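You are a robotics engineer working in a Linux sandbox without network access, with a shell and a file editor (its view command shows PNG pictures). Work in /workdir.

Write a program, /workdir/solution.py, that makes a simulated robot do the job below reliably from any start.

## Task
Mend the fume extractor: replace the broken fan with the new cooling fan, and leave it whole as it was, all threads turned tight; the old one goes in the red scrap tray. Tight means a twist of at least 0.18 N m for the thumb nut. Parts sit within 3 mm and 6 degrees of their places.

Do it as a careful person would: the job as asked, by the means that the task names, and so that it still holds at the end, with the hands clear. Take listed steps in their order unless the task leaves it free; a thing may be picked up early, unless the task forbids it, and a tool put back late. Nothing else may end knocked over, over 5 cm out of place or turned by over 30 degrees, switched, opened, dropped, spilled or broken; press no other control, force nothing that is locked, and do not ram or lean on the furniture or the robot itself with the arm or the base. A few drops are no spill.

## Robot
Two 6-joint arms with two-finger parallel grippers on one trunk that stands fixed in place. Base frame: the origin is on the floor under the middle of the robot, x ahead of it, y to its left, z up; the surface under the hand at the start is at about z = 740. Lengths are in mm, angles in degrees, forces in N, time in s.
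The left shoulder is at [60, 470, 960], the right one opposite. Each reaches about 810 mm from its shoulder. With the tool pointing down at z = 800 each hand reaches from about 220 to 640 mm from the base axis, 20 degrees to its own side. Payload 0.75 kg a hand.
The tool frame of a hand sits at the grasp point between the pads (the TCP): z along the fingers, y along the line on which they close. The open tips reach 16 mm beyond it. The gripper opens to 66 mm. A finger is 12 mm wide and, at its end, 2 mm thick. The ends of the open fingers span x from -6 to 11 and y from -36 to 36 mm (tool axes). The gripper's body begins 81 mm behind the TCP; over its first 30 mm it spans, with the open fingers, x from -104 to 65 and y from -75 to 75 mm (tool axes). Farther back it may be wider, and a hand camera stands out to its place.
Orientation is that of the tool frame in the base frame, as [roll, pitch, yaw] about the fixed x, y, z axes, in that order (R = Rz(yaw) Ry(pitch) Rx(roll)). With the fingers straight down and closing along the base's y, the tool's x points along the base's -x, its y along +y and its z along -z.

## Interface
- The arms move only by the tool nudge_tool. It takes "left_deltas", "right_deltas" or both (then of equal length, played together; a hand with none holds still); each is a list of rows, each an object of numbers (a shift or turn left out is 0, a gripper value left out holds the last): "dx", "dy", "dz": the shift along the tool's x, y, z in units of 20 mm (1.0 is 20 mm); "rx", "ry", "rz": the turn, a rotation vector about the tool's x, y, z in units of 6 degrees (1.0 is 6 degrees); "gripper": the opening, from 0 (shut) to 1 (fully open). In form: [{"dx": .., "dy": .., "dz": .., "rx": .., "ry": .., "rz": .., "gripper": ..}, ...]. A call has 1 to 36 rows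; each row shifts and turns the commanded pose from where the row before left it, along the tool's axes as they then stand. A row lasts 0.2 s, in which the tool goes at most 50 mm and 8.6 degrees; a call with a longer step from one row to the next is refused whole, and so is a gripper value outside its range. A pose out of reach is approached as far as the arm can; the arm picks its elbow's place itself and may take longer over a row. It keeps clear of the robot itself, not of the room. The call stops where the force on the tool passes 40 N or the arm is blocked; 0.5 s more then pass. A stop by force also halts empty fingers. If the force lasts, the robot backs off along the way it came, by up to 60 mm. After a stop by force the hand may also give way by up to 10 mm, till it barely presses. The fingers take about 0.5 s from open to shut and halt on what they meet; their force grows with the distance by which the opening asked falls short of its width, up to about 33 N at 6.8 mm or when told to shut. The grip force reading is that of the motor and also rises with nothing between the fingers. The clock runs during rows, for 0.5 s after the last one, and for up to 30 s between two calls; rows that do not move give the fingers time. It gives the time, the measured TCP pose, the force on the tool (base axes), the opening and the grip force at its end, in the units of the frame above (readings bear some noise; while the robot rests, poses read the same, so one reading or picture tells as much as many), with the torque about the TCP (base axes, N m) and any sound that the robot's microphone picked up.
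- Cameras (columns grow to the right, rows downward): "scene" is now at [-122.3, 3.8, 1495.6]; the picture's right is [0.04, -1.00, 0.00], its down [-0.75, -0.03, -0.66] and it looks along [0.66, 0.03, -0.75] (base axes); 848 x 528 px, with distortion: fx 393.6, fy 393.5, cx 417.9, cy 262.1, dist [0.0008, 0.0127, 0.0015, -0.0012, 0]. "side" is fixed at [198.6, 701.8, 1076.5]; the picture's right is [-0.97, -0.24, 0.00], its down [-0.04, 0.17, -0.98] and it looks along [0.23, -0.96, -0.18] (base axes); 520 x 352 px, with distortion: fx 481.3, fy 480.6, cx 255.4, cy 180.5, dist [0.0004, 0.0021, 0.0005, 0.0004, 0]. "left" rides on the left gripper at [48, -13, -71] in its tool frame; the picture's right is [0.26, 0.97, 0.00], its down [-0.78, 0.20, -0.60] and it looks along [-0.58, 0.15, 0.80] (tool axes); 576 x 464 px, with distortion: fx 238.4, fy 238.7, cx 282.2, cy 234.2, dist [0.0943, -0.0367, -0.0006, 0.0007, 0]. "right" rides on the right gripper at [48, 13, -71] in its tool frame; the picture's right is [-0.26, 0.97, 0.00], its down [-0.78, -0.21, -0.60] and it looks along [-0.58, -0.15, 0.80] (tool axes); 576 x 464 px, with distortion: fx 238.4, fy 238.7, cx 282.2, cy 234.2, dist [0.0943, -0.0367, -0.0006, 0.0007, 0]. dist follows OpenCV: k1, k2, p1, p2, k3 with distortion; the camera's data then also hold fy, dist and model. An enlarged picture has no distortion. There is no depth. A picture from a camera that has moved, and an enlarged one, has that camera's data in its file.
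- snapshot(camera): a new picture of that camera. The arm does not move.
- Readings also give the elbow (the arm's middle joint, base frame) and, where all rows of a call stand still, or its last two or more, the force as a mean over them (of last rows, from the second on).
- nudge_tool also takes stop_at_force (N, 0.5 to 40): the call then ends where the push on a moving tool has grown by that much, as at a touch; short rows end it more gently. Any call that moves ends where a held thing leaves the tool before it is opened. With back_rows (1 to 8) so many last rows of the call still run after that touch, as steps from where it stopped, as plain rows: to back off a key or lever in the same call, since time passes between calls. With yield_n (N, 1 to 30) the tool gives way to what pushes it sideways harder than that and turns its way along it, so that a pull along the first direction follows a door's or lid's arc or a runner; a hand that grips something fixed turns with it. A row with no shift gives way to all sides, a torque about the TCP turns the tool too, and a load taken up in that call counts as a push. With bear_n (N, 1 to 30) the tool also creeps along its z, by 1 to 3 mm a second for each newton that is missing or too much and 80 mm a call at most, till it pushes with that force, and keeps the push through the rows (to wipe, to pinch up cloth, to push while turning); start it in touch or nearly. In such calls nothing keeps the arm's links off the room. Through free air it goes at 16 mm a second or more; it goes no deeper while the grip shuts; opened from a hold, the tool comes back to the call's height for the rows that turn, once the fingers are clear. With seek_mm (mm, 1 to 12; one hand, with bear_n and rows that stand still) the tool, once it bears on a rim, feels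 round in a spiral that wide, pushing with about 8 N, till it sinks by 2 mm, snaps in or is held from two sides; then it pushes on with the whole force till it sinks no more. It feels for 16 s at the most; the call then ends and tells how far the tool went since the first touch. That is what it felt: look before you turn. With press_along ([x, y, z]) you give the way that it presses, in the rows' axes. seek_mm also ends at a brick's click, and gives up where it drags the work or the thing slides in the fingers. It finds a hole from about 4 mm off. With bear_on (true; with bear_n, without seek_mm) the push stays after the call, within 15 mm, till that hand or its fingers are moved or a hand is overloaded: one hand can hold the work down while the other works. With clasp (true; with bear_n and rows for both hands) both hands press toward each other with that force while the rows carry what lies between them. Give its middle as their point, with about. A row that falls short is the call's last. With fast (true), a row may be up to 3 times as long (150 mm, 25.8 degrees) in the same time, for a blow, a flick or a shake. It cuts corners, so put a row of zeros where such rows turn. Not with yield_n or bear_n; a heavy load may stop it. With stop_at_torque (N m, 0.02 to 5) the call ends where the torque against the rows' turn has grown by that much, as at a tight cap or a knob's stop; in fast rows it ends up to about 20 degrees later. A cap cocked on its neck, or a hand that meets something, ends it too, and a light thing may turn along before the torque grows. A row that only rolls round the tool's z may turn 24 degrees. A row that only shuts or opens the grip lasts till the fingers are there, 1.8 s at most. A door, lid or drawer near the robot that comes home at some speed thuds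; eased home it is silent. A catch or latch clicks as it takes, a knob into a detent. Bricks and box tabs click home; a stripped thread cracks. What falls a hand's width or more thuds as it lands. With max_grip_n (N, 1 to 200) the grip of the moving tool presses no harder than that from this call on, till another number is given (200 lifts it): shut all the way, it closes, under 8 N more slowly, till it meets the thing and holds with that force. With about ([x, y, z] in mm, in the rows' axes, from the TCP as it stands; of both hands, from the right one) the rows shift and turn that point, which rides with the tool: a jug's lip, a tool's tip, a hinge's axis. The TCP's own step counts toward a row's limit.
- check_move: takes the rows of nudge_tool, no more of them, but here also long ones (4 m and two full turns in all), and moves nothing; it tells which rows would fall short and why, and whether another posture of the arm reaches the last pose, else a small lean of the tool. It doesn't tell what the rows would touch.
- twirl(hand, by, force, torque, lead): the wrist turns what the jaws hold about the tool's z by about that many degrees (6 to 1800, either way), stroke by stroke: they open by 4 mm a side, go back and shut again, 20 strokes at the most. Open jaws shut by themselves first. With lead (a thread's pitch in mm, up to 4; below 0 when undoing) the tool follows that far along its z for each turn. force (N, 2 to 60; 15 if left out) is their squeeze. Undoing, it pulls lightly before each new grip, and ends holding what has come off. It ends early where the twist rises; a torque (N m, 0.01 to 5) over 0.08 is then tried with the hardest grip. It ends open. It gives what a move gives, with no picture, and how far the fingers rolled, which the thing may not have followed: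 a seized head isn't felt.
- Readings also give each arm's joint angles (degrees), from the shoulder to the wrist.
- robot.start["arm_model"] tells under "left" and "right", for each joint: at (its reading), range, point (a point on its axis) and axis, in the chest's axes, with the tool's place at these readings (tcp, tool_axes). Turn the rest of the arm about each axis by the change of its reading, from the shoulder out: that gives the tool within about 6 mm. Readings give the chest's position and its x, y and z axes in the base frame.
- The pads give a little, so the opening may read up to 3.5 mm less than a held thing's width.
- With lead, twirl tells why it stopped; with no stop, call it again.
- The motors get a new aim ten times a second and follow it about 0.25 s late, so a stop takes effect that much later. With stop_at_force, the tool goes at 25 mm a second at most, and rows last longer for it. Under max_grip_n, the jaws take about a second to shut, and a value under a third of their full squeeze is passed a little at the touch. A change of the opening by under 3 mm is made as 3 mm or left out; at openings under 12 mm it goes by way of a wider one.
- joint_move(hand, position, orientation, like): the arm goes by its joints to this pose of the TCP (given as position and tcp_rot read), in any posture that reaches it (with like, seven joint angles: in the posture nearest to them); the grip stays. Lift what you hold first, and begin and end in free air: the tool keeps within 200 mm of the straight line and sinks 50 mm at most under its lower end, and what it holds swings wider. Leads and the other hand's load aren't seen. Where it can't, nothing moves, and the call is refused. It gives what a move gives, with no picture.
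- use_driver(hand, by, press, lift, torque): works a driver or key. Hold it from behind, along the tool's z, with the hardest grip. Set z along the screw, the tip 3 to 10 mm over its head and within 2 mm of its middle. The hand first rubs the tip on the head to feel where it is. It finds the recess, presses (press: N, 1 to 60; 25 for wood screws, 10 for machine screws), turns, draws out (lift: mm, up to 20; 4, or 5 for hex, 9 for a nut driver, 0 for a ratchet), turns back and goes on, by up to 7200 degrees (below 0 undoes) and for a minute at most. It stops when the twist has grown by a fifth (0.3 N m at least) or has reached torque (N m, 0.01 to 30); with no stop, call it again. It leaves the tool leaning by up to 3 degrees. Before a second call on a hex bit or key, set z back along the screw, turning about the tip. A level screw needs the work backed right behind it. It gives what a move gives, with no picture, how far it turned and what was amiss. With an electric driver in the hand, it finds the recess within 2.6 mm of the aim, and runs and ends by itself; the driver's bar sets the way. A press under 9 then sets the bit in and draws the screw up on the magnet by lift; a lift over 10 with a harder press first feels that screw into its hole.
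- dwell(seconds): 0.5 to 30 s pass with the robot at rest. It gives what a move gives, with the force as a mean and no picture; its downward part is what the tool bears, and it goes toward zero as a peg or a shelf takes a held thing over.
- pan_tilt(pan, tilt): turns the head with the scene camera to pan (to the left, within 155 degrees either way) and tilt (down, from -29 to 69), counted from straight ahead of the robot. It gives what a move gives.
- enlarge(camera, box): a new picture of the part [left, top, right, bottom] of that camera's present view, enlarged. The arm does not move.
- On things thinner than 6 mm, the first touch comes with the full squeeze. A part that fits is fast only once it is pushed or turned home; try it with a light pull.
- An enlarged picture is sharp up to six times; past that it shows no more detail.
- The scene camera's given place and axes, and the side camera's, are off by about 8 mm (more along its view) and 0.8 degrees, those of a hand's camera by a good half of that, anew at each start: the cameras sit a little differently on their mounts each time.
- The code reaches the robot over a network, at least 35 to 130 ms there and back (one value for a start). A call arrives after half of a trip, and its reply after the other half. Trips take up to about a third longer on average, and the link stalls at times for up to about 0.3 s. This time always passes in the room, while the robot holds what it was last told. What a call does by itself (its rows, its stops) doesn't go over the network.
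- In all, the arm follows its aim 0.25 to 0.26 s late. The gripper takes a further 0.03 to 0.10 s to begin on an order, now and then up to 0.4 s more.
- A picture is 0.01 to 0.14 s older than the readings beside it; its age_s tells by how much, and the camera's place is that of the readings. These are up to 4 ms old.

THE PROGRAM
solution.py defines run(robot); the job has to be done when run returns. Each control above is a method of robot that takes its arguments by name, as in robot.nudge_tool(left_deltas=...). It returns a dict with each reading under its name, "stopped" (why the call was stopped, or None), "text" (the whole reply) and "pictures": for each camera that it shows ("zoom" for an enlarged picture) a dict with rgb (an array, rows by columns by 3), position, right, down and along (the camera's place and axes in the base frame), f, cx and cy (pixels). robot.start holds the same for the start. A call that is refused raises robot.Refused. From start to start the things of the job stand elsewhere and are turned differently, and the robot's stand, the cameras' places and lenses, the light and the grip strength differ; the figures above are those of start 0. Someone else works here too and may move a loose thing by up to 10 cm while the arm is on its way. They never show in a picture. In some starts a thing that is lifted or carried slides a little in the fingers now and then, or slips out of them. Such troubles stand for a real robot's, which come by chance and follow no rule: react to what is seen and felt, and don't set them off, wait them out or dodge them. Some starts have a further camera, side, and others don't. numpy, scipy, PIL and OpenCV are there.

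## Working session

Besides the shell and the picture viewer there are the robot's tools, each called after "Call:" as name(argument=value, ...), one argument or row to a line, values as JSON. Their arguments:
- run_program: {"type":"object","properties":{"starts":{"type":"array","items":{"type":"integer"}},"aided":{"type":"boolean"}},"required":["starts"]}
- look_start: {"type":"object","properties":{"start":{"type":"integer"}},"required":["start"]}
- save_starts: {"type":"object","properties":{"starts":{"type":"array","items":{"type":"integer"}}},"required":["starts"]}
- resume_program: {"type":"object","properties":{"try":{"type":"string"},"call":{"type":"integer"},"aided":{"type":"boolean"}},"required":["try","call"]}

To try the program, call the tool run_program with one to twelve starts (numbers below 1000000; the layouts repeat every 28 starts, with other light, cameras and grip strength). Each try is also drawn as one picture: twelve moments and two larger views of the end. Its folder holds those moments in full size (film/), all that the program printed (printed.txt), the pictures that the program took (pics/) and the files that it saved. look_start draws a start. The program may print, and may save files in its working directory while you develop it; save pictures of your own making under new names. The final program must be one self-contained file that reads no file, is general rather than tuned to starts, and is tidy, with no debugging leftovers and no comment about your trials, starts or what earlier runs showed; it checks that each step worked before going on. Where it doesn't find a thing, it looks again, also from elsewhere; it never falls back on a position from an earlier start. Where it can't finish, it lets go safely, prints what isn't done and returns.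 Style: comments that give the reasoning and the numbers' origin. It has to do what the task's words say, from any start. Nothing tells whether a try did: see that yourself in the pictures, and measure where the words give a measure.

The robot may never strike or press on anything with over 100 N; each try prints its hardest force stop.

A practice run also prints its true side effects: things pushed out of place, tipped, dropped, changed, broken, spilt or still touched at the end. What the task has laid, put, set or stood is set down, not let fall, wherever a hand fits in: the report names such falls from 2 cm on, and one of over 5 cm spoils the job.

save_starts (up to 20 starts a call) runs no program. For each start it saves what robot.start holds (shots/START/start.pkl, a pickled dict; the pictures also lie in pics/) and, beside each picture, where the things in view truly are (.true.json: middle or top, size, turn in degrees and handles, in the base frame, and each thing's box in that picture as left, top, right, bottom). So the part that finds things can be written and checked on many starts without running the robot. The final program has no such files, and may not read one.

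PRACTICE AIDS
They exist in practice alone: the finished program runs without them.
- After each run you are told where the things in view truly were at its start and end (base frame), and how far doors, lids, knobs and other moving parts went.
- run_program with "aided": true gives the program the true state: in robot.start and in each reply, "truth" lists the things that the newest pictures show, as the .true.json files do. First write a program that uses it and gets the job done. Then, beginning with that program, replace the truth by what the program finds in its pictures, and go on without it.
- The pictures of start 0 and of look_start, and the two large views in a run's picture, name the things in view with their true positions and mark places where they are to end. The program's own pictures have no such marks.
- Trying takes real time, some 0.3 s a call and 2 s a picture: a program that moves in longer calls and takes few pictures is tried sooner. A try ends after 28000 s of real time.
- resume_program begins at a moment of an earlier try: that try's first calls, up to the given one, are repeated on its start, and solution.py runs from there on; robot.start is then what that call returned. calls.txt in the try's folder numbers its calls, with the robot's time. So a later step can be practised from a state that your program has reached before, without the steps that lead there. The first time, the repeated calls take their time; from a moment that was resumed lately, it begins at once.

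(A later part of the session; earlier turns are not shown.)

Call:
run_program(
  starts=[299,300,301,302,303,304,305,306,307,308,309,310],
  aided=true,
)

```text
start 299: the program ran to its end; ended at 859 s after 559 calls; force stops 0; side effects: none; picture: runs/070_start299/film.png
truly, at the start (base frame, mm): fume extractor base middle [408.0, -42.0, 797.0], turned -111.0 degrees; cooling fan middle [309.0, -230.0, 758.0], turned 122.0 degrees; fan shroud middle [408.0, -42.0, 800.0], turned -111.0 degrees; carbon filter middle [408.0, -42.0, 818.0], turned -111.0 degrees; intake grille middle [408.0, -42.0, 830.0], turned -111.0 degrees; thumb nut middle [432.0, 19.0, 842.0], turned -111.0 degrees; thumb nut middle [385.0, -102.0, 842.0], turned -111.0 degrees; red scrap tray top [346.0, -364.0, 752.0], turned 169.0 degrees; grey parts board middle [380.0, -88.0, 744.0], turned -89.0 degrees; fume extractor leaflet middle [651.0, -62.0, 873.0], turned -90.0 degrees; red scrap tray middle [346.0, -364.0, 763.0], turned 169.0 degrees
truly, at the end (base frame, mm): fume extractor base middle [409.0, -44.0, 797.0], turned -111.0 degrees; cooling fan middle [400.0, -67.0, 798.0], turned 159.0 degrees; fan shroud middle [410.0, -44.0, 800.0], turned -111.0 degrees; carbon filter middle [409.0, -44.0, 818.0], turned -111.0 degrees; intake grille middle [409.0, -44.0, 830.0], turned -111.0 degrees; thumb nut middle [432.0, 17.0, 842.0], turned -20.0 degrees; thumb nut middle [386.0, -104.0, 842.0], turned -46.0 degrees; broken fan middle [345.0, -362.0, 762.0], turned -160.0 degrees; red scrap tray top [346.0, -364.0, 752.0], turned 169.0 degrees; red scrap tray middle [346.0, -364.0, 763.0], turned 169.0 degrees; orange cloth middle [604.0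, 377.0, 766.0], its own corners [[490.0, 419.0, 741.0], [630.0, 393.0, 741.0], [746.0, 299.0, 741.0], [548.0, 418.0, 800.0]], 19% lying open; grey parts board middle [379.0, -88.0, 744.0], turned -89.0 degrees
(271) Try 1 failed, since the thumb nut is not where it was.
all done 559

start 300: the program ran to its end; ended at 915 s after 573 calls; force stops 0; side effects: none; picture: runs/070_start300/film.png
truly, at the start (base frame, mm): fume extractor base middle [405.0, 4.0, 797.0], turned -105.0 degrees; cooling fan middle [332.0, -156.0, 758.0], turned 112.0 degrees; fan shroud middle [405.0, 4.0, 800.0], turned -105.0 degrees; carbon filter middle [405.0, 4.0, 818.0], turned -105.0 degrees; intake grille middle [405.0, 4.0, 830.0], turned -105.0 degrees; thumb nut middle [421.0, 67.0, 842.0], turned -105.0 degrees; thumb nut middle [389.0, -59.0, 842.0], turned -105.0 degrees; red scrap tray top [393.0, -321.0, 752.0], turned 175.0 degrees; grey parts board middle [439.0, -53.0, 744.0], turned -88.0 degrees; red scrap tray middle [393.0, -321.0, 763.0], turned 175.0 degrees; fume extractor leaflet middle [715.0, -40.0, 873.0], turned -90.0 degrees
truly, at the end (base frame, mm): fume extractor base middle [384.0, 6.0, 797.0], turned -105.0 degrees; cooling fan middle [378.0, -19.0, 798.0], turned 75.0 degrees; fan shroud middle [384.0, 5.0, 800.0], turned -104.0 degrees; carbon filter middle [384.0, 5.0, 818.0], turned -104.0 degrees; intake grille middle [384.0, 5.0, 830.0], turned -105.0 degrees; thumb nut middle [401.0, 69.0, 842.0], turned -53.0 degrees; thumb nut middle [368.0, -57.0, 842.0], turned -8.0 degrees; broken fan middle [391.0, -319.0, 762.0], turned -155.0 degrees; red scrap tray top [393.0, -320.0, 752.0], turned 175.0 degrees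; red scrap tray middle [393.0, -320.0, 763.0], turned 175.0 degrees; orange cloth middle [654.0, 427.0, 766.0], its own corners [[540.0, 469.0, 741.0], [680.0, 443.0, 741.0], [796.0, 349.0, 741.0], [598.0, 468.0, 800.0]], 19% lying open
Looking from elsewhere, since the right hand's camera does not show its fingers well.
all done 573

start 301: the program ran to its end; ended at 971 s after 597 calls; force stops 0; side effects: none; picture: runs/070_start301/film.png
truly, at the start (base frame, mm): fume extractor base middle [496.0, 93.0, 797.0], turned -18.0 degrees; cooling fan middle [452.0, -41.0, 757.0], turned -26.0 degrees; fan shroud middle [496.0, 93.0, 800.0], turned -18.0 degrees; carbon filter middle [496.0, 93.0, 818.0], turned -18.0 degrees; intake grille middle [496.0, 93.0, 830.0], turned -18.0 degrees; thumb nut middle [434.0, 113.0, 842.0], turned -18.0 degrees; thumb nut middle [558.0, 74.0, 842.0], turned -18.0 degrees; red scrap tray top [608.0, -130.0, 752.0], turned 83.0 degrees; grey parts board middle [484.0, 145.0, 744.0], turned -45.0 degrees; fume extractor leaflet middle [691.0, 313.0, 873.0], turned -44.0 degrees; red scrap tray middle [608.0, -130.0, 763.0], turned 83.0 degrees
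truly, at the end (base frame, mm): fume extractor base middle [500.0, 101.0, 797.0], turned -15.0 degrees; cooling fan middle [525.0, 94.0, 798.0], turned -105.0 degrees; fan shroud middle [500.0, 101.0, 800.0], turned -15.0 degrees; carbon filter middle [500.0, 101.0, 818.0], turned -15.0 degrees; intake grille middle [500.0, 101.0, 830.0], turned -15.0 degrees; thumb nut middle [437.0, 117.0, 842.0], turned 87.0 degrees; thumb nut middle [563.0, 84.0, 842.0], turned 48.0 degrees; broken fan middle [611.0, -129.0, 762.0], turned -172.0 degrees; red scrap tray top [608.0, -130.0, 752.0], turned 83.0 degrees; orange cloth middle [302.0, 623.0, 766.0], its own corners [[192.0, 572.0, 741.0], [309.0, 653.0, 741.0], [457.0, 668.0, 741.0], [233.0, 612.0, 800.0]], 19% lying open; grey parts board middle [484.0, 145.0, 744.0], turned -45.0 degrees; fume extractor leaflet middle [691.0, 313.0, 873.0], turned -44.0 degrees
Looking from elsewhere, since the right hand's camera does not show its fingers well.
all done 597

start 302: the program ran to its end; ended at 906 s after 556 calls; force stops 0; side effects: none; picture: runs/070_start302/film.png
truly, at the start (base frame, mm): fume extractor base middle [442.0, -82.0, 797.0], turned -51.0 degrees; cooling fan middle [313.0, -246.0, 758.0], turned -23.0 degrees; fan shroud middle [442.0, -82.0, 800.0], turned -51.0 degrees; carbon filter middle [442.0, -82.0, 818.0], turned -51.0 degrees; intake grille middle [442.0, -82.0, 830.0], turned -51.0 degrees; thumb nut middle [401.0, -31.0, 842.0], turned -51.0 degrees; thumb nut middle [483.0, -132.0, 842.0], turned -51.0 degrees; red scrap tray top [461.0, -334.0, 752.0], turned -89.0 degrees; red scrap tray middle [461.0, -334.0, 763.0], turned -89.0 degrees; grey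 parts board middle [397.0, -90.0, 744.0], turned -89.0 degrees; fume extractor leaflet middle [665.0, -90.0, 873.0], turned -90.0 degrees
truly, at the end (base frame, mm): fume extractor base middle [445.0, -87.0, 797.0], turned -51.0 degrees; cooling fan middle [460.0, -107.0, 798.0], turned 39.0 degrees; fan shroud middle [445.0, -87.0, 800.0], turned -51.0 degrees; carbon filter middle [445.0, -87.0, 818.0], turned -51.0 degrees; intake grille middle [445.0, -87.0, 830.0], turned -51.0 degrees; thumb nut middle [404.0, -36.0, 842.0], turned 124.0 degrees; thumb nut middle [485.0, -137.0, 842.0], turned -54.0 degrees; broken fan middle [460.0, -334.0, 762.0], turned -164.0 degrees; red scrap tray top [461.0, -334.0, 752.0], turned -89.0 degrees; red scrap tray middle [461.0, -334.0, 763.0], turned -89.0 degrees; orange cloth middle [604.0, 377.0, 766.0], its own corners [[490.0, 419.0, 741.0], [630.0, 393.0, 741.0], [746.0, 299.0, 741.0], [548.0, 418.0, 800.0]], 19% lying open; grey parts board middle [397.0, -90.0, 744.0], turned -89.0 degrees
all done 556

start 303: the program ran to its end; ended at 986 s after 625 calls; force stops 0; side effects: none; picture: runs/070_start303/film.png
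truly, at the start (base frame, mm): fume extractor base middle [421.0, 7.0, 797.0], turned -77.0 degrees; cooling fan middle [305.0, -115.0, 758.0], turned 70.0 degrees; fan shroud middle [421.0, 7.0, 800.0], turned -77.0 degrees; carbon filter middle [421.0, 7.0, 818.0], turned -77.0 degrees; intake grille middle [421.0, 7.0, 830.0], turned -77.0 degrees; thumb nut middle [406.0, 70.0, 842.0], turned -77.0 degrees; thumb nut middle [436.0, -57.0, 842.0], turned -77.0 degrees; red scrap tray top [503.0, -285.0, 752.0], turned -91.0 degrees; red scrap tray middle [503.0, -285.0, 763.0], turned -91.0 degrees; grey parts board middle [447.0, -39.0, 744.0], turned -91.0 degrees
truly, at the end (base frame, mm): fume extractor base middle [417.0, 7.0, 797.0], turned -79.0 degrees; cooling fan middle [422.0, -18.0, 798.0], turned 11.0 degrees; fan shroud middle [417.0, 7.0, 800.0], turned -79.0 degrees; carbon filter middle [417.0, 7.0, 818.0], turned -79.0 degrees; intake grille middle [418.0, 7.0, 830.0], turned -79.0 degrees; thumb nut middle [405.0, 71.0, 842.0], turned 54.0 degrees; thumb nut middle [429.0, -56.0, 842.0], turned -1.0 degrees; broken fan middle [502.0, -285.0, 762.0], turned 29.0 degrees; red scrap tray top [503.0, -285.0, 752.0], turned -91.0 degrees; red scrap tray middle [503.0, -285.0, 763.0], turned -91.0 degrees; orange cloth middle [654.0, 427.0, 766.0], its own corners [[540.0, 469.0, 741.0], [680.0, 443.0, 741.0], [796.0, 349.0, 741.0], [598.0, 468.0, 800.0]], 19% lying open
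(416) Try 1 failed, since the thumb nut is not where it should be.
(423) Try 2 failed, since the thumb nut is not where it should be.
all done 625

start 304: the program ran to its end; ended at 899 s after 569 calls; force stops 0; side effects: none; picture: runs/070_start304/film.png
truly, at the start (base frame, mm): fume extractor base middle [443.0, 94.0, 797.0], turned -106.0 degrees; cooling fan middle [334.0, -109.0, 757.0], turned 50.0 degrees; fan shroud middle [443.0, 94.0, 800.0], turned -106.0 degrees; carbon filter middle [443.0, 94.0, 818.0], turned -106.0 degrees; intake grille middle [443.0, 94.0, 830.0], turned -106.0 degrees; thumb nut middle [461.0, 157.0, 842.0], turned -106.0 degrees; thumb nut middle [425.0, 32.0, 842.0], turned -106.0 degrees; red scrap tray top [424.0, -264.0, 752.0], turned 25.0 degrees; red scrap tray middle [424.0, -264.0, 763.0], turned 25.0 degrees; grey parts board middle [488.0, -14.0, 744.0], turned -89.0 degrees
truly, at the end (base frame, mm): fume extractor base middle [442.0, 95.0, 797.0], turned -107.0 degrees; cooling fan middle [435.0, 70.0, 798.0], turned -17.0 degrees; fan shroud middle [442.0, 94.0, 800.0], turned -106.0 degrees; carbon filter middle [442.0, 94.0, 818.0], turned -106.0 degrees; intake grille middle [442.0, 94.0, 830.0], turned -107.0 degrees; thumb nut middle [461.0, 157.0, 842.0], turned 68.0 degrees; thumb nut middle [424.0, 33.0, 842.0], turned -25.0 degrees; broken fan middle [424.0, -263.0, 762.0], turned 25.0 degrees; red scrap tray top [424.0, -264.0, 752.0], turned 25.0 degrees; red scrap tray middle [424.0, -264.0, 763.0], turned 25.0 degrees; orange cloth middle [704.0, 427.0, 766.0], its own corners [[590.0, 469.0, 741.0], [730.0, 443.0, 741.0], [846.0, 349.0, 741.0], [648.0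, 468.0, 800.0]], 19% lying open
all done 569

start 305: the program ran to its end; ended at 880 s after 548 calls; force stops 0; side effects: none; picture: runs/070_start305/film.png
truly, at the start (base frame, mm): fume extractor base middle [434.0, 6.0, 797.0], turned -56.0 degrees; cooling fan middle [370.0, -172.0, 758.0], turned 40.0 degrees; fan shroud middle [434.0, 6.0, 800.0], turned -56.0 degrees; carbon filter middle [434.0, 6.0, 818.0], turned -56.0 degrees; intake grille middle [434.0, 6.0, 830.0], turned -56.0 degrees; thumb nut middle [398.0, 60.0, 842.0], turned -56.0 degrees; thumb nut middle [471.0, -48.0, 842.0], turned -56.0 degrees; red scrap tray top [509.0, -316.0, 752.0], turned -89.0 degrees; grey parts board middle [445.0, -72.0, 744.0], turned -89.0 degrees; red scrap tray middle [509.0, -316.0, 763.0], turned -89.0 degrees; fume extractor leaflet middle [716.0, -40.0, 873.0], turned -90.0 degrees
truly, at the end (base frame, mm): fume extractor base middle [426.0, 3.0, 797.0], turned -59.0 degrees; cooling fan middle [439.0, -19.0, 798.0], turned 31.0 degrees; fan shroud middle [427.0, 3.0, 800.0], turned -59.0 degrees; carbon filter middle [427.0, 3.0, 818.0], turned -59.0 degrees; intake grille middle [427.0, 3.0, 830.0], turned -59.0 degrees; thumb nut middle [393.0, 59.0, 842.0], turned 15.0 degrees; thumb nut middle [460.0, -53.0, 842.0], turned 82.0 degrees; broken fan middle [516.0, -317.0, 762.0], turned 16.0 degrees; red scrap tray top [508.0, -316.0, 752.0], turned -89.0 degrees; red scrap tray middle [508.0, -316.0, 763.0], turned -89.0 degrees; orange cloth middle [654.0, 427.0, 766.0], its own corners [[540.0, 469.0, 741.0], [680.0, 443.0, 741.0], [796.0, 349.0, 741.0], [598.0, 468.0, 800.0]], 19% lying open; grey parts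 board middle [445.0, -72.0, 744.0], turned -89.0 degrees
all done 548

start 306: the program ran to its end; ended at 897 s after 545 calls; force stops 0; side effects: none; picture: runs/070_start306/film.png
truly, at the start (base frame, mm): fume extractor base middle [388.0, 55.0, 797.0], turned -89.0 degrees; cooling fan middle [532.0, -107.0, 758.0], turned -169.0 degrees; fan shroud middle [388.0, 55.0, 800.0], turned -89.0 degrees; carbon filter middle [388.0, 56.0, 818.0], turned -89.0 degrees; intake grille middle [388.0, 56.0, 830.0], turned -89.0 degrees; thumb nut middle [387.0, 120.0, 842.0], turned -89.0 degrees; thumb nut middle [388.0, -9.0, 842.0], turned -89.0 degrees; red scrap tray top [502.0, -325.0, 752.0], turned -89.0 degrees; grey parts board middle [436.0, -81.0, 744.0], turned -89.0 degrees; red scrap tray middle [502.0, -325.0, 763.0], turned -89.0 degrees; orange cloth middle [654.0, 377.0, 766.0], its own corners [[540.0, 419.0, 741.0], [680.0, 393.0, 741.0], [796.0, 299.0, 741.0], [598.0, 418.0, 800.0]], 19% lying open; fume extractor leaflet middle [716.0, -56.0, 873.0], turned -89.0 degrees
truly, at the end (base frame, mm): fume extractor base middle [387.0, 54.0, 797.0], turned -90.0 degrees; cooling fan middle [387.0, 29.0, 798.0], turned -90.0 degrees; fan shroud middle [387.0, 54.0, 800.0], turned -90.0 degrees; carbon filter middle [387.0, 54.0, 818.0], turned -90.0 degrees; intake grille middle [387.0, 54.0, 830.0], turned -90.0 degrees; thumb nut middle [387.0, 119.0, 842.0], turned -165.0 degrees; thumb nut middle [387.0, -11.0, 842.0], turned 5.0 degrees; broken fan middle [501.0, -324.0, 762.0], turned -164.0 degrees; red scrap tray top [502.0, -325.0, 752.0], turned -89.0 degrees; red scrap tray middle [502.0, -325.0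, 763.0], turned -89.0 degrees; orange cloth middle [654.0, 377.0, 766.0], its own corners [[540.0, 419.0, 741.0], [680.0, 393.0, 741.0], [796.0, 299.0, 741.0], [598.0, 418.0, 800.0]], 19% lying open; grey parts board middle [436.0, -81.0, 744.0], turned -89.0 degrees
all done 545

start 307: the program ran to its end; ended at 905 s after 555 calls; force stops 0; side effects: none; picture: runs/070_start307/film.png
truly, at the start (base frame, mm): fume extractor base middle [454.0, -79.0, 797.0], turned -58.0 degrees; cooling fan middle [298.0, -116.0, 758.0], turned 84.0 degrees; fan shroud middle [454.0, -79.0, 800.0], turned -58.0 degrees; carbon filter middle [454.0, -79.0, 818.0], turned -58.0 degrees; intake grille middle [454.0, -79.0, 830.0], turned -58.0 degrees; thumb nut middle [419.0, -24.0, 842.0], turned -58.0 degrees; thumb nut middle [489.0, -134.0, 842.0], turned -58.0 degrees; red scrap tray top [410.0, -310.0, 752.0], turned -77.0 degrees; red scrap tray middle [410.0, -310.0, 763.0], turned -77.0 degrees; grey parts board middle [447.0, -52.0, 744.0], turned -91.0 degrees; fume extractor leaflet middle [718.0, 4.0, 873.0], turned -90.0 degrees
truly, at the end (base frame, mm): fume extractor base middle [455.0, -81.0, 797.0], turned -57.0 degrees; cooling fan middle [469.0, -102.0, 798.0], turned 123.0 degrees; fan shroud middle [455.0, -80.0, 800.0], turned -57.0 degrees; carbon filter middle [455.0, -80.0, 818.0], turned -57.0 degrees; intake grille middle [455.0, -80.0, 830.0], turned -57.0 degrees; thumb nut middle [420.0, -26.0, 842.0], turned 30.0 degrees; thumb nut middle [491.0, -135.0, 842.0], turned -5.0 degrees; broken fan middle [410.0, -309.0, 762.0], turned -152.0 degrees; red scrap tray top [410.0, -310.0, 752.0], turned -77.0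 degrees; red scrap tray middle [410.0, -310.0, 763.0], turned -77.0 degrees; orange cloth middle [654.0, 427.0, 766.0], its own corners [[540.0, 469.0, 741.0], [680.0, 443.0, 741.0], [796.0, 349.0, 741.0], [598.0, 468.0, 800.0]], 19% lying open
all done 555

start 308: the program ran to its end; ended at 939 s after 596 calls; force stops 0; side effects: none; picture: runs/070_start308/film.png
truly, at the start (base frame, mm): fume extractor base middle [479.0, 77.0, 797.0], turned -127.0 degrees; cooling fan middle [346.0, -87.0, 758.0], turned 75.0 degrees; fan shroud middle [479.0, 77.0, 800.0], turned -127.0 degrees; carbon filter middle [479.0, 77.0, 818.0], turned -127.0 degrees; intake grille middle [479.0, 77.0, 830.0], turned -127.0 degrees; thumb nut middle [519.0, 129.0, 842.0], turned -127.0 degrees; thumb nut middle [440.0, 26.0, 842.0], turned -127.0 degrees; red scrap tray top [501.0, -282.0, 752.0], turned -91.0 degrees; grey parts board middle [445.0, -37.0, 744.0], turned -91.0 degrees; red scrap tray middle [501.0, -282.0, 763.0], turned -91.0 degrees
truly, at the end (base frame, mm): fume extractor base middle [487.0, 74.0, 797.0], turned -128.0 degrees; cooling fan middle [471.0, 54.0, 798.0], turned 52.0 degrees; fan shroud middle [487.0, 75.0, 800.0], turned -128.0 degrees; carbon filter middle [487.0, 75.0, 818.0], turned -128.0 degrees; intake grille middle [487.0, 75.0, 830.0], turned -128.0 degrees; thumb nut middle [526.0, 125.0, 842.0], turned -29.0 degrees; thumb nut middle [447.0, 23.0, 842.0], turned -122.0 degrees; broken fan middle [502.0, -282.0, 762.0], turned 29.0 degrees; red scrap tray top [501.0, -282.0, 752.0], turned -91.0 degrees; red scrap tray middle [501.0, -282.0, 763.0], turned -91.0 degrees; orange cloth middle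 [654.0, 427.0, 766.0], its own corners [[540.0, 469.0, 741.0], [680.0, 443.0, 741.0], [796.0, 349.0, 741.0], [598.0, 468.0, 800.0]], 19% lying open
Looking from elsewhere, since the right hand's camera does not show its fingers well.
all done 596

start 309: the program ran to its end; ended at 879 s after 536 calls; force stops 0; side effects: none; picture: runs/070_start309/film.png
truly, at the start (base frame, mm): fume extractor base middle [461.0, -62.0, 797.0], turned -101.0 degrees; cooling fan middle [300.0, -72.0, 758.0], turned 40.0 degrees; fan shroud middle [461.0, -62.0, 800.0], turned -101.0 degrees; carbon filter middle [461.0, -62.0, 818.0], turned -101.0 degrees; intake grille middle [461.0, -62.0, 830.0], turned -101.0 degrees; thumb nut middle [473.0, 1.0, 842.0], turned -101.0 degrees; thumb nut middle [449.0, -126.0, 842.0], turned -101.0 degrees; red scrap tray top [503.0, -264.0, 752.0], turned -89.0 degrees; grey parts board middle [437.0, -21.0, 744.0], turned -89.0 degrees; red scrap tray middle [503.0, -264.0, 763.0], turned -89.0 degrees; fume extractor leaflet middle [713.0, -31.0, 873.0], turned -89.0 degrees
truly, at the end (base frame, mm): fume extractor base middle [459.0, -61.0, 797.0], turned -99.0 degrees; cooling fan middle [456.0, -85.0, 798.0], turned 81.0 degrees; fan shroud middle [459.0, -61.0, 800.0], turned -98.0 degrees; carbon filter middle [459.0, -61.0, 818.0], turned -98.0 degrees; intake grille middle [459.0, -61.0, 830.0], turned -98.0 degrees; thumb nut middle [469.0, 4.0, 842.0], turned -97.0 degrees; thumb nut middle [449.0, -125.0, 842.0], turned 56.0 degrees; broken fan middle [501.0, -263.0, 762.0], turned -148.0 degrees; red scrap tray top [503.0, -264.0, 752.0], turned -89.0 degrees; red scrap tray middle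 [503.0, -264.0, 763.0], turned -89.0 degrees; orange cloth middle [654.0, 427.0, 766.0], its own corners [[540.0, 469.0, 741.0], [680.0, 443.0, 741.0], [796.0, 349.0, 741.0], [598.0, 468.0, 800.0]], 19% lying open
all done 536

start 310: the program ran to its end; ended at 861 s after 541 calls; force stops 0; side effects: none; picture: runs/070_start310/film.png
truly, at the start (base frame, mm): fume extractor base middle [468.0, 71.0, 797.0], turned -50.0 degrees; cooling fan middle [301.0, -93.0, 758.0], turned 117.0 degrees; fan shroud middle [468.0, 71.0, 800.0], turned -50.0 degrees; carbon filter middle [468.0, 71.0, 818.0], turned -50.0 degrees; intake grille middle [468.0, 71.0, 830.0], turned -50.0 degrees; thumb nut middle [427.0, 122.0, 842.0], turned -50.0 degrees; thumb nut middle [510.0, 21.0, 842.0], turned -50.0 degrees; red scrap tray top [414.0, -332.0, 752.0], turned 90.0 degrees; red scrap tray middle [414.0, -332.0, 763.0], turned 90.0 degrees; grey parts board middle [446.0, -57.0, 744.0], turned -90.0 degrees; fume extractor leaflet middle [715.0, -90.0, 873.0], turned -90.0 degrees
truly, at the end (base frame, mm): fume extractor base middle [470.0, 76.0, 797.0], turned -52.0 degrees; cooling fan middle [485.0, 57.0, 798.0], turned 129.0 degrees; fan shroud middle [470.0, 75.0, 800.0], turned -52.0 degrees; carbon filter middle [469.0, 75.0, 818.0], turned -52.0 degrees; intake grille middle [469.0, 75.0, 830.0], turned -52.0 degrees; thumb nut middle [429.0, 127.0, 842.0], turned -103.0 degrees; thumb nut middle [510.0, 25.0, 842.0], turned 155.0 degrees; broken fan middle [417.0, -333.0, 762.0], turned -165.0 degrees; red scrap tray top [414.0, -331.0, 752.0], turned 90.0 degrees; red scrap tray middle [414.0, -331.0, 763.0], turned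 90.0 degrees; orange cloth middle [654.0, 377.0, 766.0], its own corners [[540.0, 419.0, 741.0], [680.0, 393.0, 741.0], [796.0, 299.0, 741.0], [598.0, 418.0, 800.0]], 19% lying open; grey parts board middle [446.0, -57.0, 744.0], turned -90.0 degrees
all done 541
```

```bash
cd /workdir/dev; ls; wc -l p[0-9]_*.py; ls /workdir | head -50; cat l.sh f.sh build.sh
```

```text
build.sh
calib.py
cl.sh
creep.py
e41.py
e42.py
e43.py
e44.py
e45.py
e46.py
e47.py
e48.py
e49.py
e50.py
e51.py
e52.py
e53.py
e54.py
e55.py
e56.py
e57.py
e58.py
e59.py
e60.py
e61.py
e62.py
e63.py
e64.py
e65.py
e66.py
e67.py
e68.py
ed.py
f.sh
fingerset.pk
fo0.pk
fo1.pk
h.py
held.py
held2.py
held3.py
heldset.pk
jumps.py
l.sh
layerset.pk
lg.sh
lib.py
loady.py
mont.py
nl.sh
nutset.pk
off.py
old
p1_geom.py
p2_vision.py
p3_kin.py
p4_shapes.py
p5_hand.py
p6_bench.py
p7_plan.py
p8_job.py
pic.py
roll.pkl
rp.py
slips.py
sm.sh
sum.py
sv.py
t10.py
t11.py
t12.py
t13.py
t14.py
t15.py
t20.py
t21.py
t22.py
t23.py
t24.py
t25.py
t26.py
t27.py
t28.py
t29.py
t30.py
t31.py
t32.py
t33.py
t34.py
t35.py
t36.py
t37.py
t38.py
t40.py
t41.py
t42.py
t43.py
t44.py
t45.py
t46.py
t47.py
t48.py
t9.py
truth0.py
x.py
x1.txt
x2.txt
x3.txt
x4.txt
x5.txt
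xu2.py
    86 p1_geom.py
   330 p2_vision.py
    45 p3_kin.py
   205 p4_shapes.py
   312 p5_hand.py
   443 p6_bench.py
   267 p7_plan.py
   725 p8_job.py
  2413 total
dev
dev_bak_032
dev_bak_036
dev_bak_040
dev_bak_044
dev_bak_048
dev_bak_051
dev_bak_060
fallback_051.py
pics
runs
shots
solution.py
start0
truths.txt
#!/bin/bash
# l.sh run from to [drop-regex]
awk -F'[][ ]' -v a=$2 -v b=$3 '/^\[/{p=($2>=a && $2<=b)} p' /workdir/runs/$1/log.txt | grep -v "^ \|^Trace\|^$\|^During" | grep -v "${4:-zzzz}" | sed 's/  */ /g; s/array//g; s/<run_path>.//' | cut -c1-${W:-150}
#!/bin/bash
# f.sh run from to [keep-regex of T things]
grep -v "fit \|err \|^ \|^Trace\|^$\|\]   [lr] " /workdir/runs/$1/log.txt | awk -F'[][ ]' -v a=$2 -v b=$3 '/^\[/{p=($2>=a && $2<=b)} p' | grep -v "lift \|release\|stand_back\|survey\|Traceback\|retrieve\|set_down\|grasp\|^During" | python3 -c "
import sys,re
keep='${4:-nut}'
for l in sys.stdin:
    l=re.sub(' +',' ',l.rstrip().replace('array','').replace('<run_path>.',''))
    if ' T ' in l:
        h,t=l.split(' T '); t=[w for w in t.split() if re.match(keep,w)]
        if not t: continue
        l=h+' T '+' '.join(t)
    l=re.sub(r'(\d)\.\d*',r'\1',l) if 'choose' in l else l
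    if 'RECO' in l: l=re.sub(r'\[\(.*?\)(.*)',lambda m:m.group(0).split(')')[0]+')',l)
    print(l[:170])
"
#!/bin/bash
# usage: build.sh 'python code for run' -> solution.py = program parts + harness + that code
cd /workdir
(cat dev/p[0-9]_*.py dev/h.py; echo; echo "$1") > solution.py
python3 -c "import ast;ast.parse(open('/workdir/solution.py').read())"
```

```bash
cd /workdir/dev; ./l.sh 070_start303 380 425 "fit \|err " | cut -c1-220 | head -120
```

```text
[381 630] r 11 [38] [ 444.5 -170. 895.8] F [-6.5 -5.6 0. ] Tz -0.04 gap 37.8 
[382 632] r 7 [ 446.2 -168.1 819.4] F [0.7 0.6 1.9] Tz 0.03 gap 37.8 
[384 634] r 6 [ 445. -166.4 784. ] F [ 0.1 -0.4 1.4] Tz 0.05 gap 37.8 
[386 635] r 5 [ 446.8 -163.8 764.3] F [ 0.1 -0.9 2.1] Tz -0.02 gap 37.8 
[387 636] r 2 [14] [ 446.8 -163.6 764.3] F [-2. -2. 0.1] Tz 0.01 gap 24.8 grip 33 
[387 636] lift right
[388 638] r 6 [ 446. -163.4 777.6] F [-0.5 -0.9 -4. ] Tz -0.02 gap 24.8 grip 33 
[389 638] load [ 4.6 -0.4 18.5] tilt 1
[389 638] T nut[441,-166,768]/25/1
[390 642] r 14 [415.9 -30.6 919. ] F [-7.1 -8.2 -2.1] Tz 0.0 gap 24.8 grip 33 
[391 642] load [ 4.6 -0.4 18.5] tilt 1
[391 642] T nut[410,-32,911]/-2/1
[392 643] r 5 [419.8 -28. 873.2] F [0.6 1.5 3.2] Tz 0.01 gap 24.8 grip 32 
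[393 643] load [ 4.6 -0.4 18.5] tilt 1
[393 643] T nut[414,-29,865]/-1/0
[393 643] land right
[394 645] r 3 [419.3 -28.3 863.2] F [ 9.6 11.6 -1.1] Tz 0.01 gap 24.8 grip 33 
[395 646] r 3 [420.6 -26.8 868.2] F [ 9.1 11.4 -1.5] Tz 0.02 gap 24.8 grip 33 
[396 646] load [ 4.5 -0.4 18.6] tilt 1
[396 646] T nut[415,-28,860]/-1/1
[397 647] r 2 [419.1 -27.2 868.5] F [ 1.6 1.3 -2.5] Tz -0.01 gap 24.8 grip 33 
[398 647] load [ 4.5 -0.4 18.5] tilt 1
[398 647] T nut[413,-28,861]/-1/1
[399 648] r 2 [419.9 -28.2 868.2] F [-2.6 -3. -0.3] Tz -0.02 gap 24.8 grip 33 
[400 649] r 2 [419.1 -26.5 868. ] F [-3.4 -4.7 0.4] Tz 0.03 gap 24.8 grip 33 
[401 650] r 2 [418.7 -27.5 865.8] F [-7.2 -8. -0.1] Tz 0.01 gap 24.8 grip 33 
[402 651] r 2 [420.2 -27.3 863.7] F [-2. -1.7 0.9] Tz -0.02 gap 24.8 grip 33 
[403 652] r 2 [420.4 -27.2 863.5] F [0.7 0.8 1. ] Tz -0.01 gap 24.8 grip 33 
[404 653] r 2 [418.7 -27.7 861.7] F [-8.4 -9.2 -1. ] Tz -0.02 gap 24.8 grip 32 
[405 654] r 2 [419.3 -27.2 859.9] F [3.4 3.2 1.5] Tz -0.01 gap 24.8 grip 33 
[406 655] r 2 [418.8 -27.2 858. ] F [-4.8 -5.1 -0.5] Tz -0.01 gap 24.8 grip 33 
[407 656] r 2 [418.9 -27.2 857.9] F [-2.1 -2.8 1.7] Tz 0.02 gap 24.8 grip 33 
[408 657] r 2 [418.9 -27.1 857.8] F [-1.9 -1.2 4.6] Tz -0.01 gap 24.8 grip 33 
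[409 657] load [ 4.4 -0.5 18.7] tilt 1
[409 657] T nut[413,-28,850]/-1/0
[409 657] LANDED thumb nut [-0.3 -0.5 -4.8]
[410 658] r 3 [418.8 -27.2 858. ] F [7.1 8.7 2.2] Tz 0.0 gap 24.8 grip 33 
[410 658] release right thumb nut extractor
[411 659] r 2 [38] [418.8 -27.1 858. ] F [4.1 4.7 0.2] Tz -0.01 gap 37.8 
[412 661] r 5 [418.5 -27.5 879.2] F [ 0. 0.5 -3.3] Tz -0.01 gap 37.8 
[413 668] r 31 [38] [414.5 -27.9 901.3] F [-1.2 -1.9 0.3] Tz 0.0 gap 37.8 
[414 668] T nut[412,-25,844]/3/31
[415 670] r 5 [417.7 -35.2 874.1] F [ 9.3 11. 0.3] Tz -0.02 gap 37.8 
[416 670] Traceback (most recent call last):
Trouble: the thumb nut is not where it should be
[416 670] stand_back
[417 677] r 30 [ 323.4 -426.8 978.2] F [4.9 0.9 0.7] Tz 0.0 gap 37.8 
[418 678] survey
[419 678] retrieve
[420 685] r 29 [38] [418.8 -33.8 903.8] F [-7.4 -9.8 -1.4] Tz -0.04 gap 37.8 
[422 687] r 5 [418.4 -34.8 875.6] F [1.5 1.6 2.5] Tz 0.02 gap 37.8 
[423 687] Traceback (most recent call last):
Trouble: the thumb nut is not where it should be
[423 687] stand_back
[424 695] r 30 [ 324.2 -426.2 979.2] F [4.6 1. 0. ] Tz -0.02 gap 37.8 
[425 695] retrieve
```

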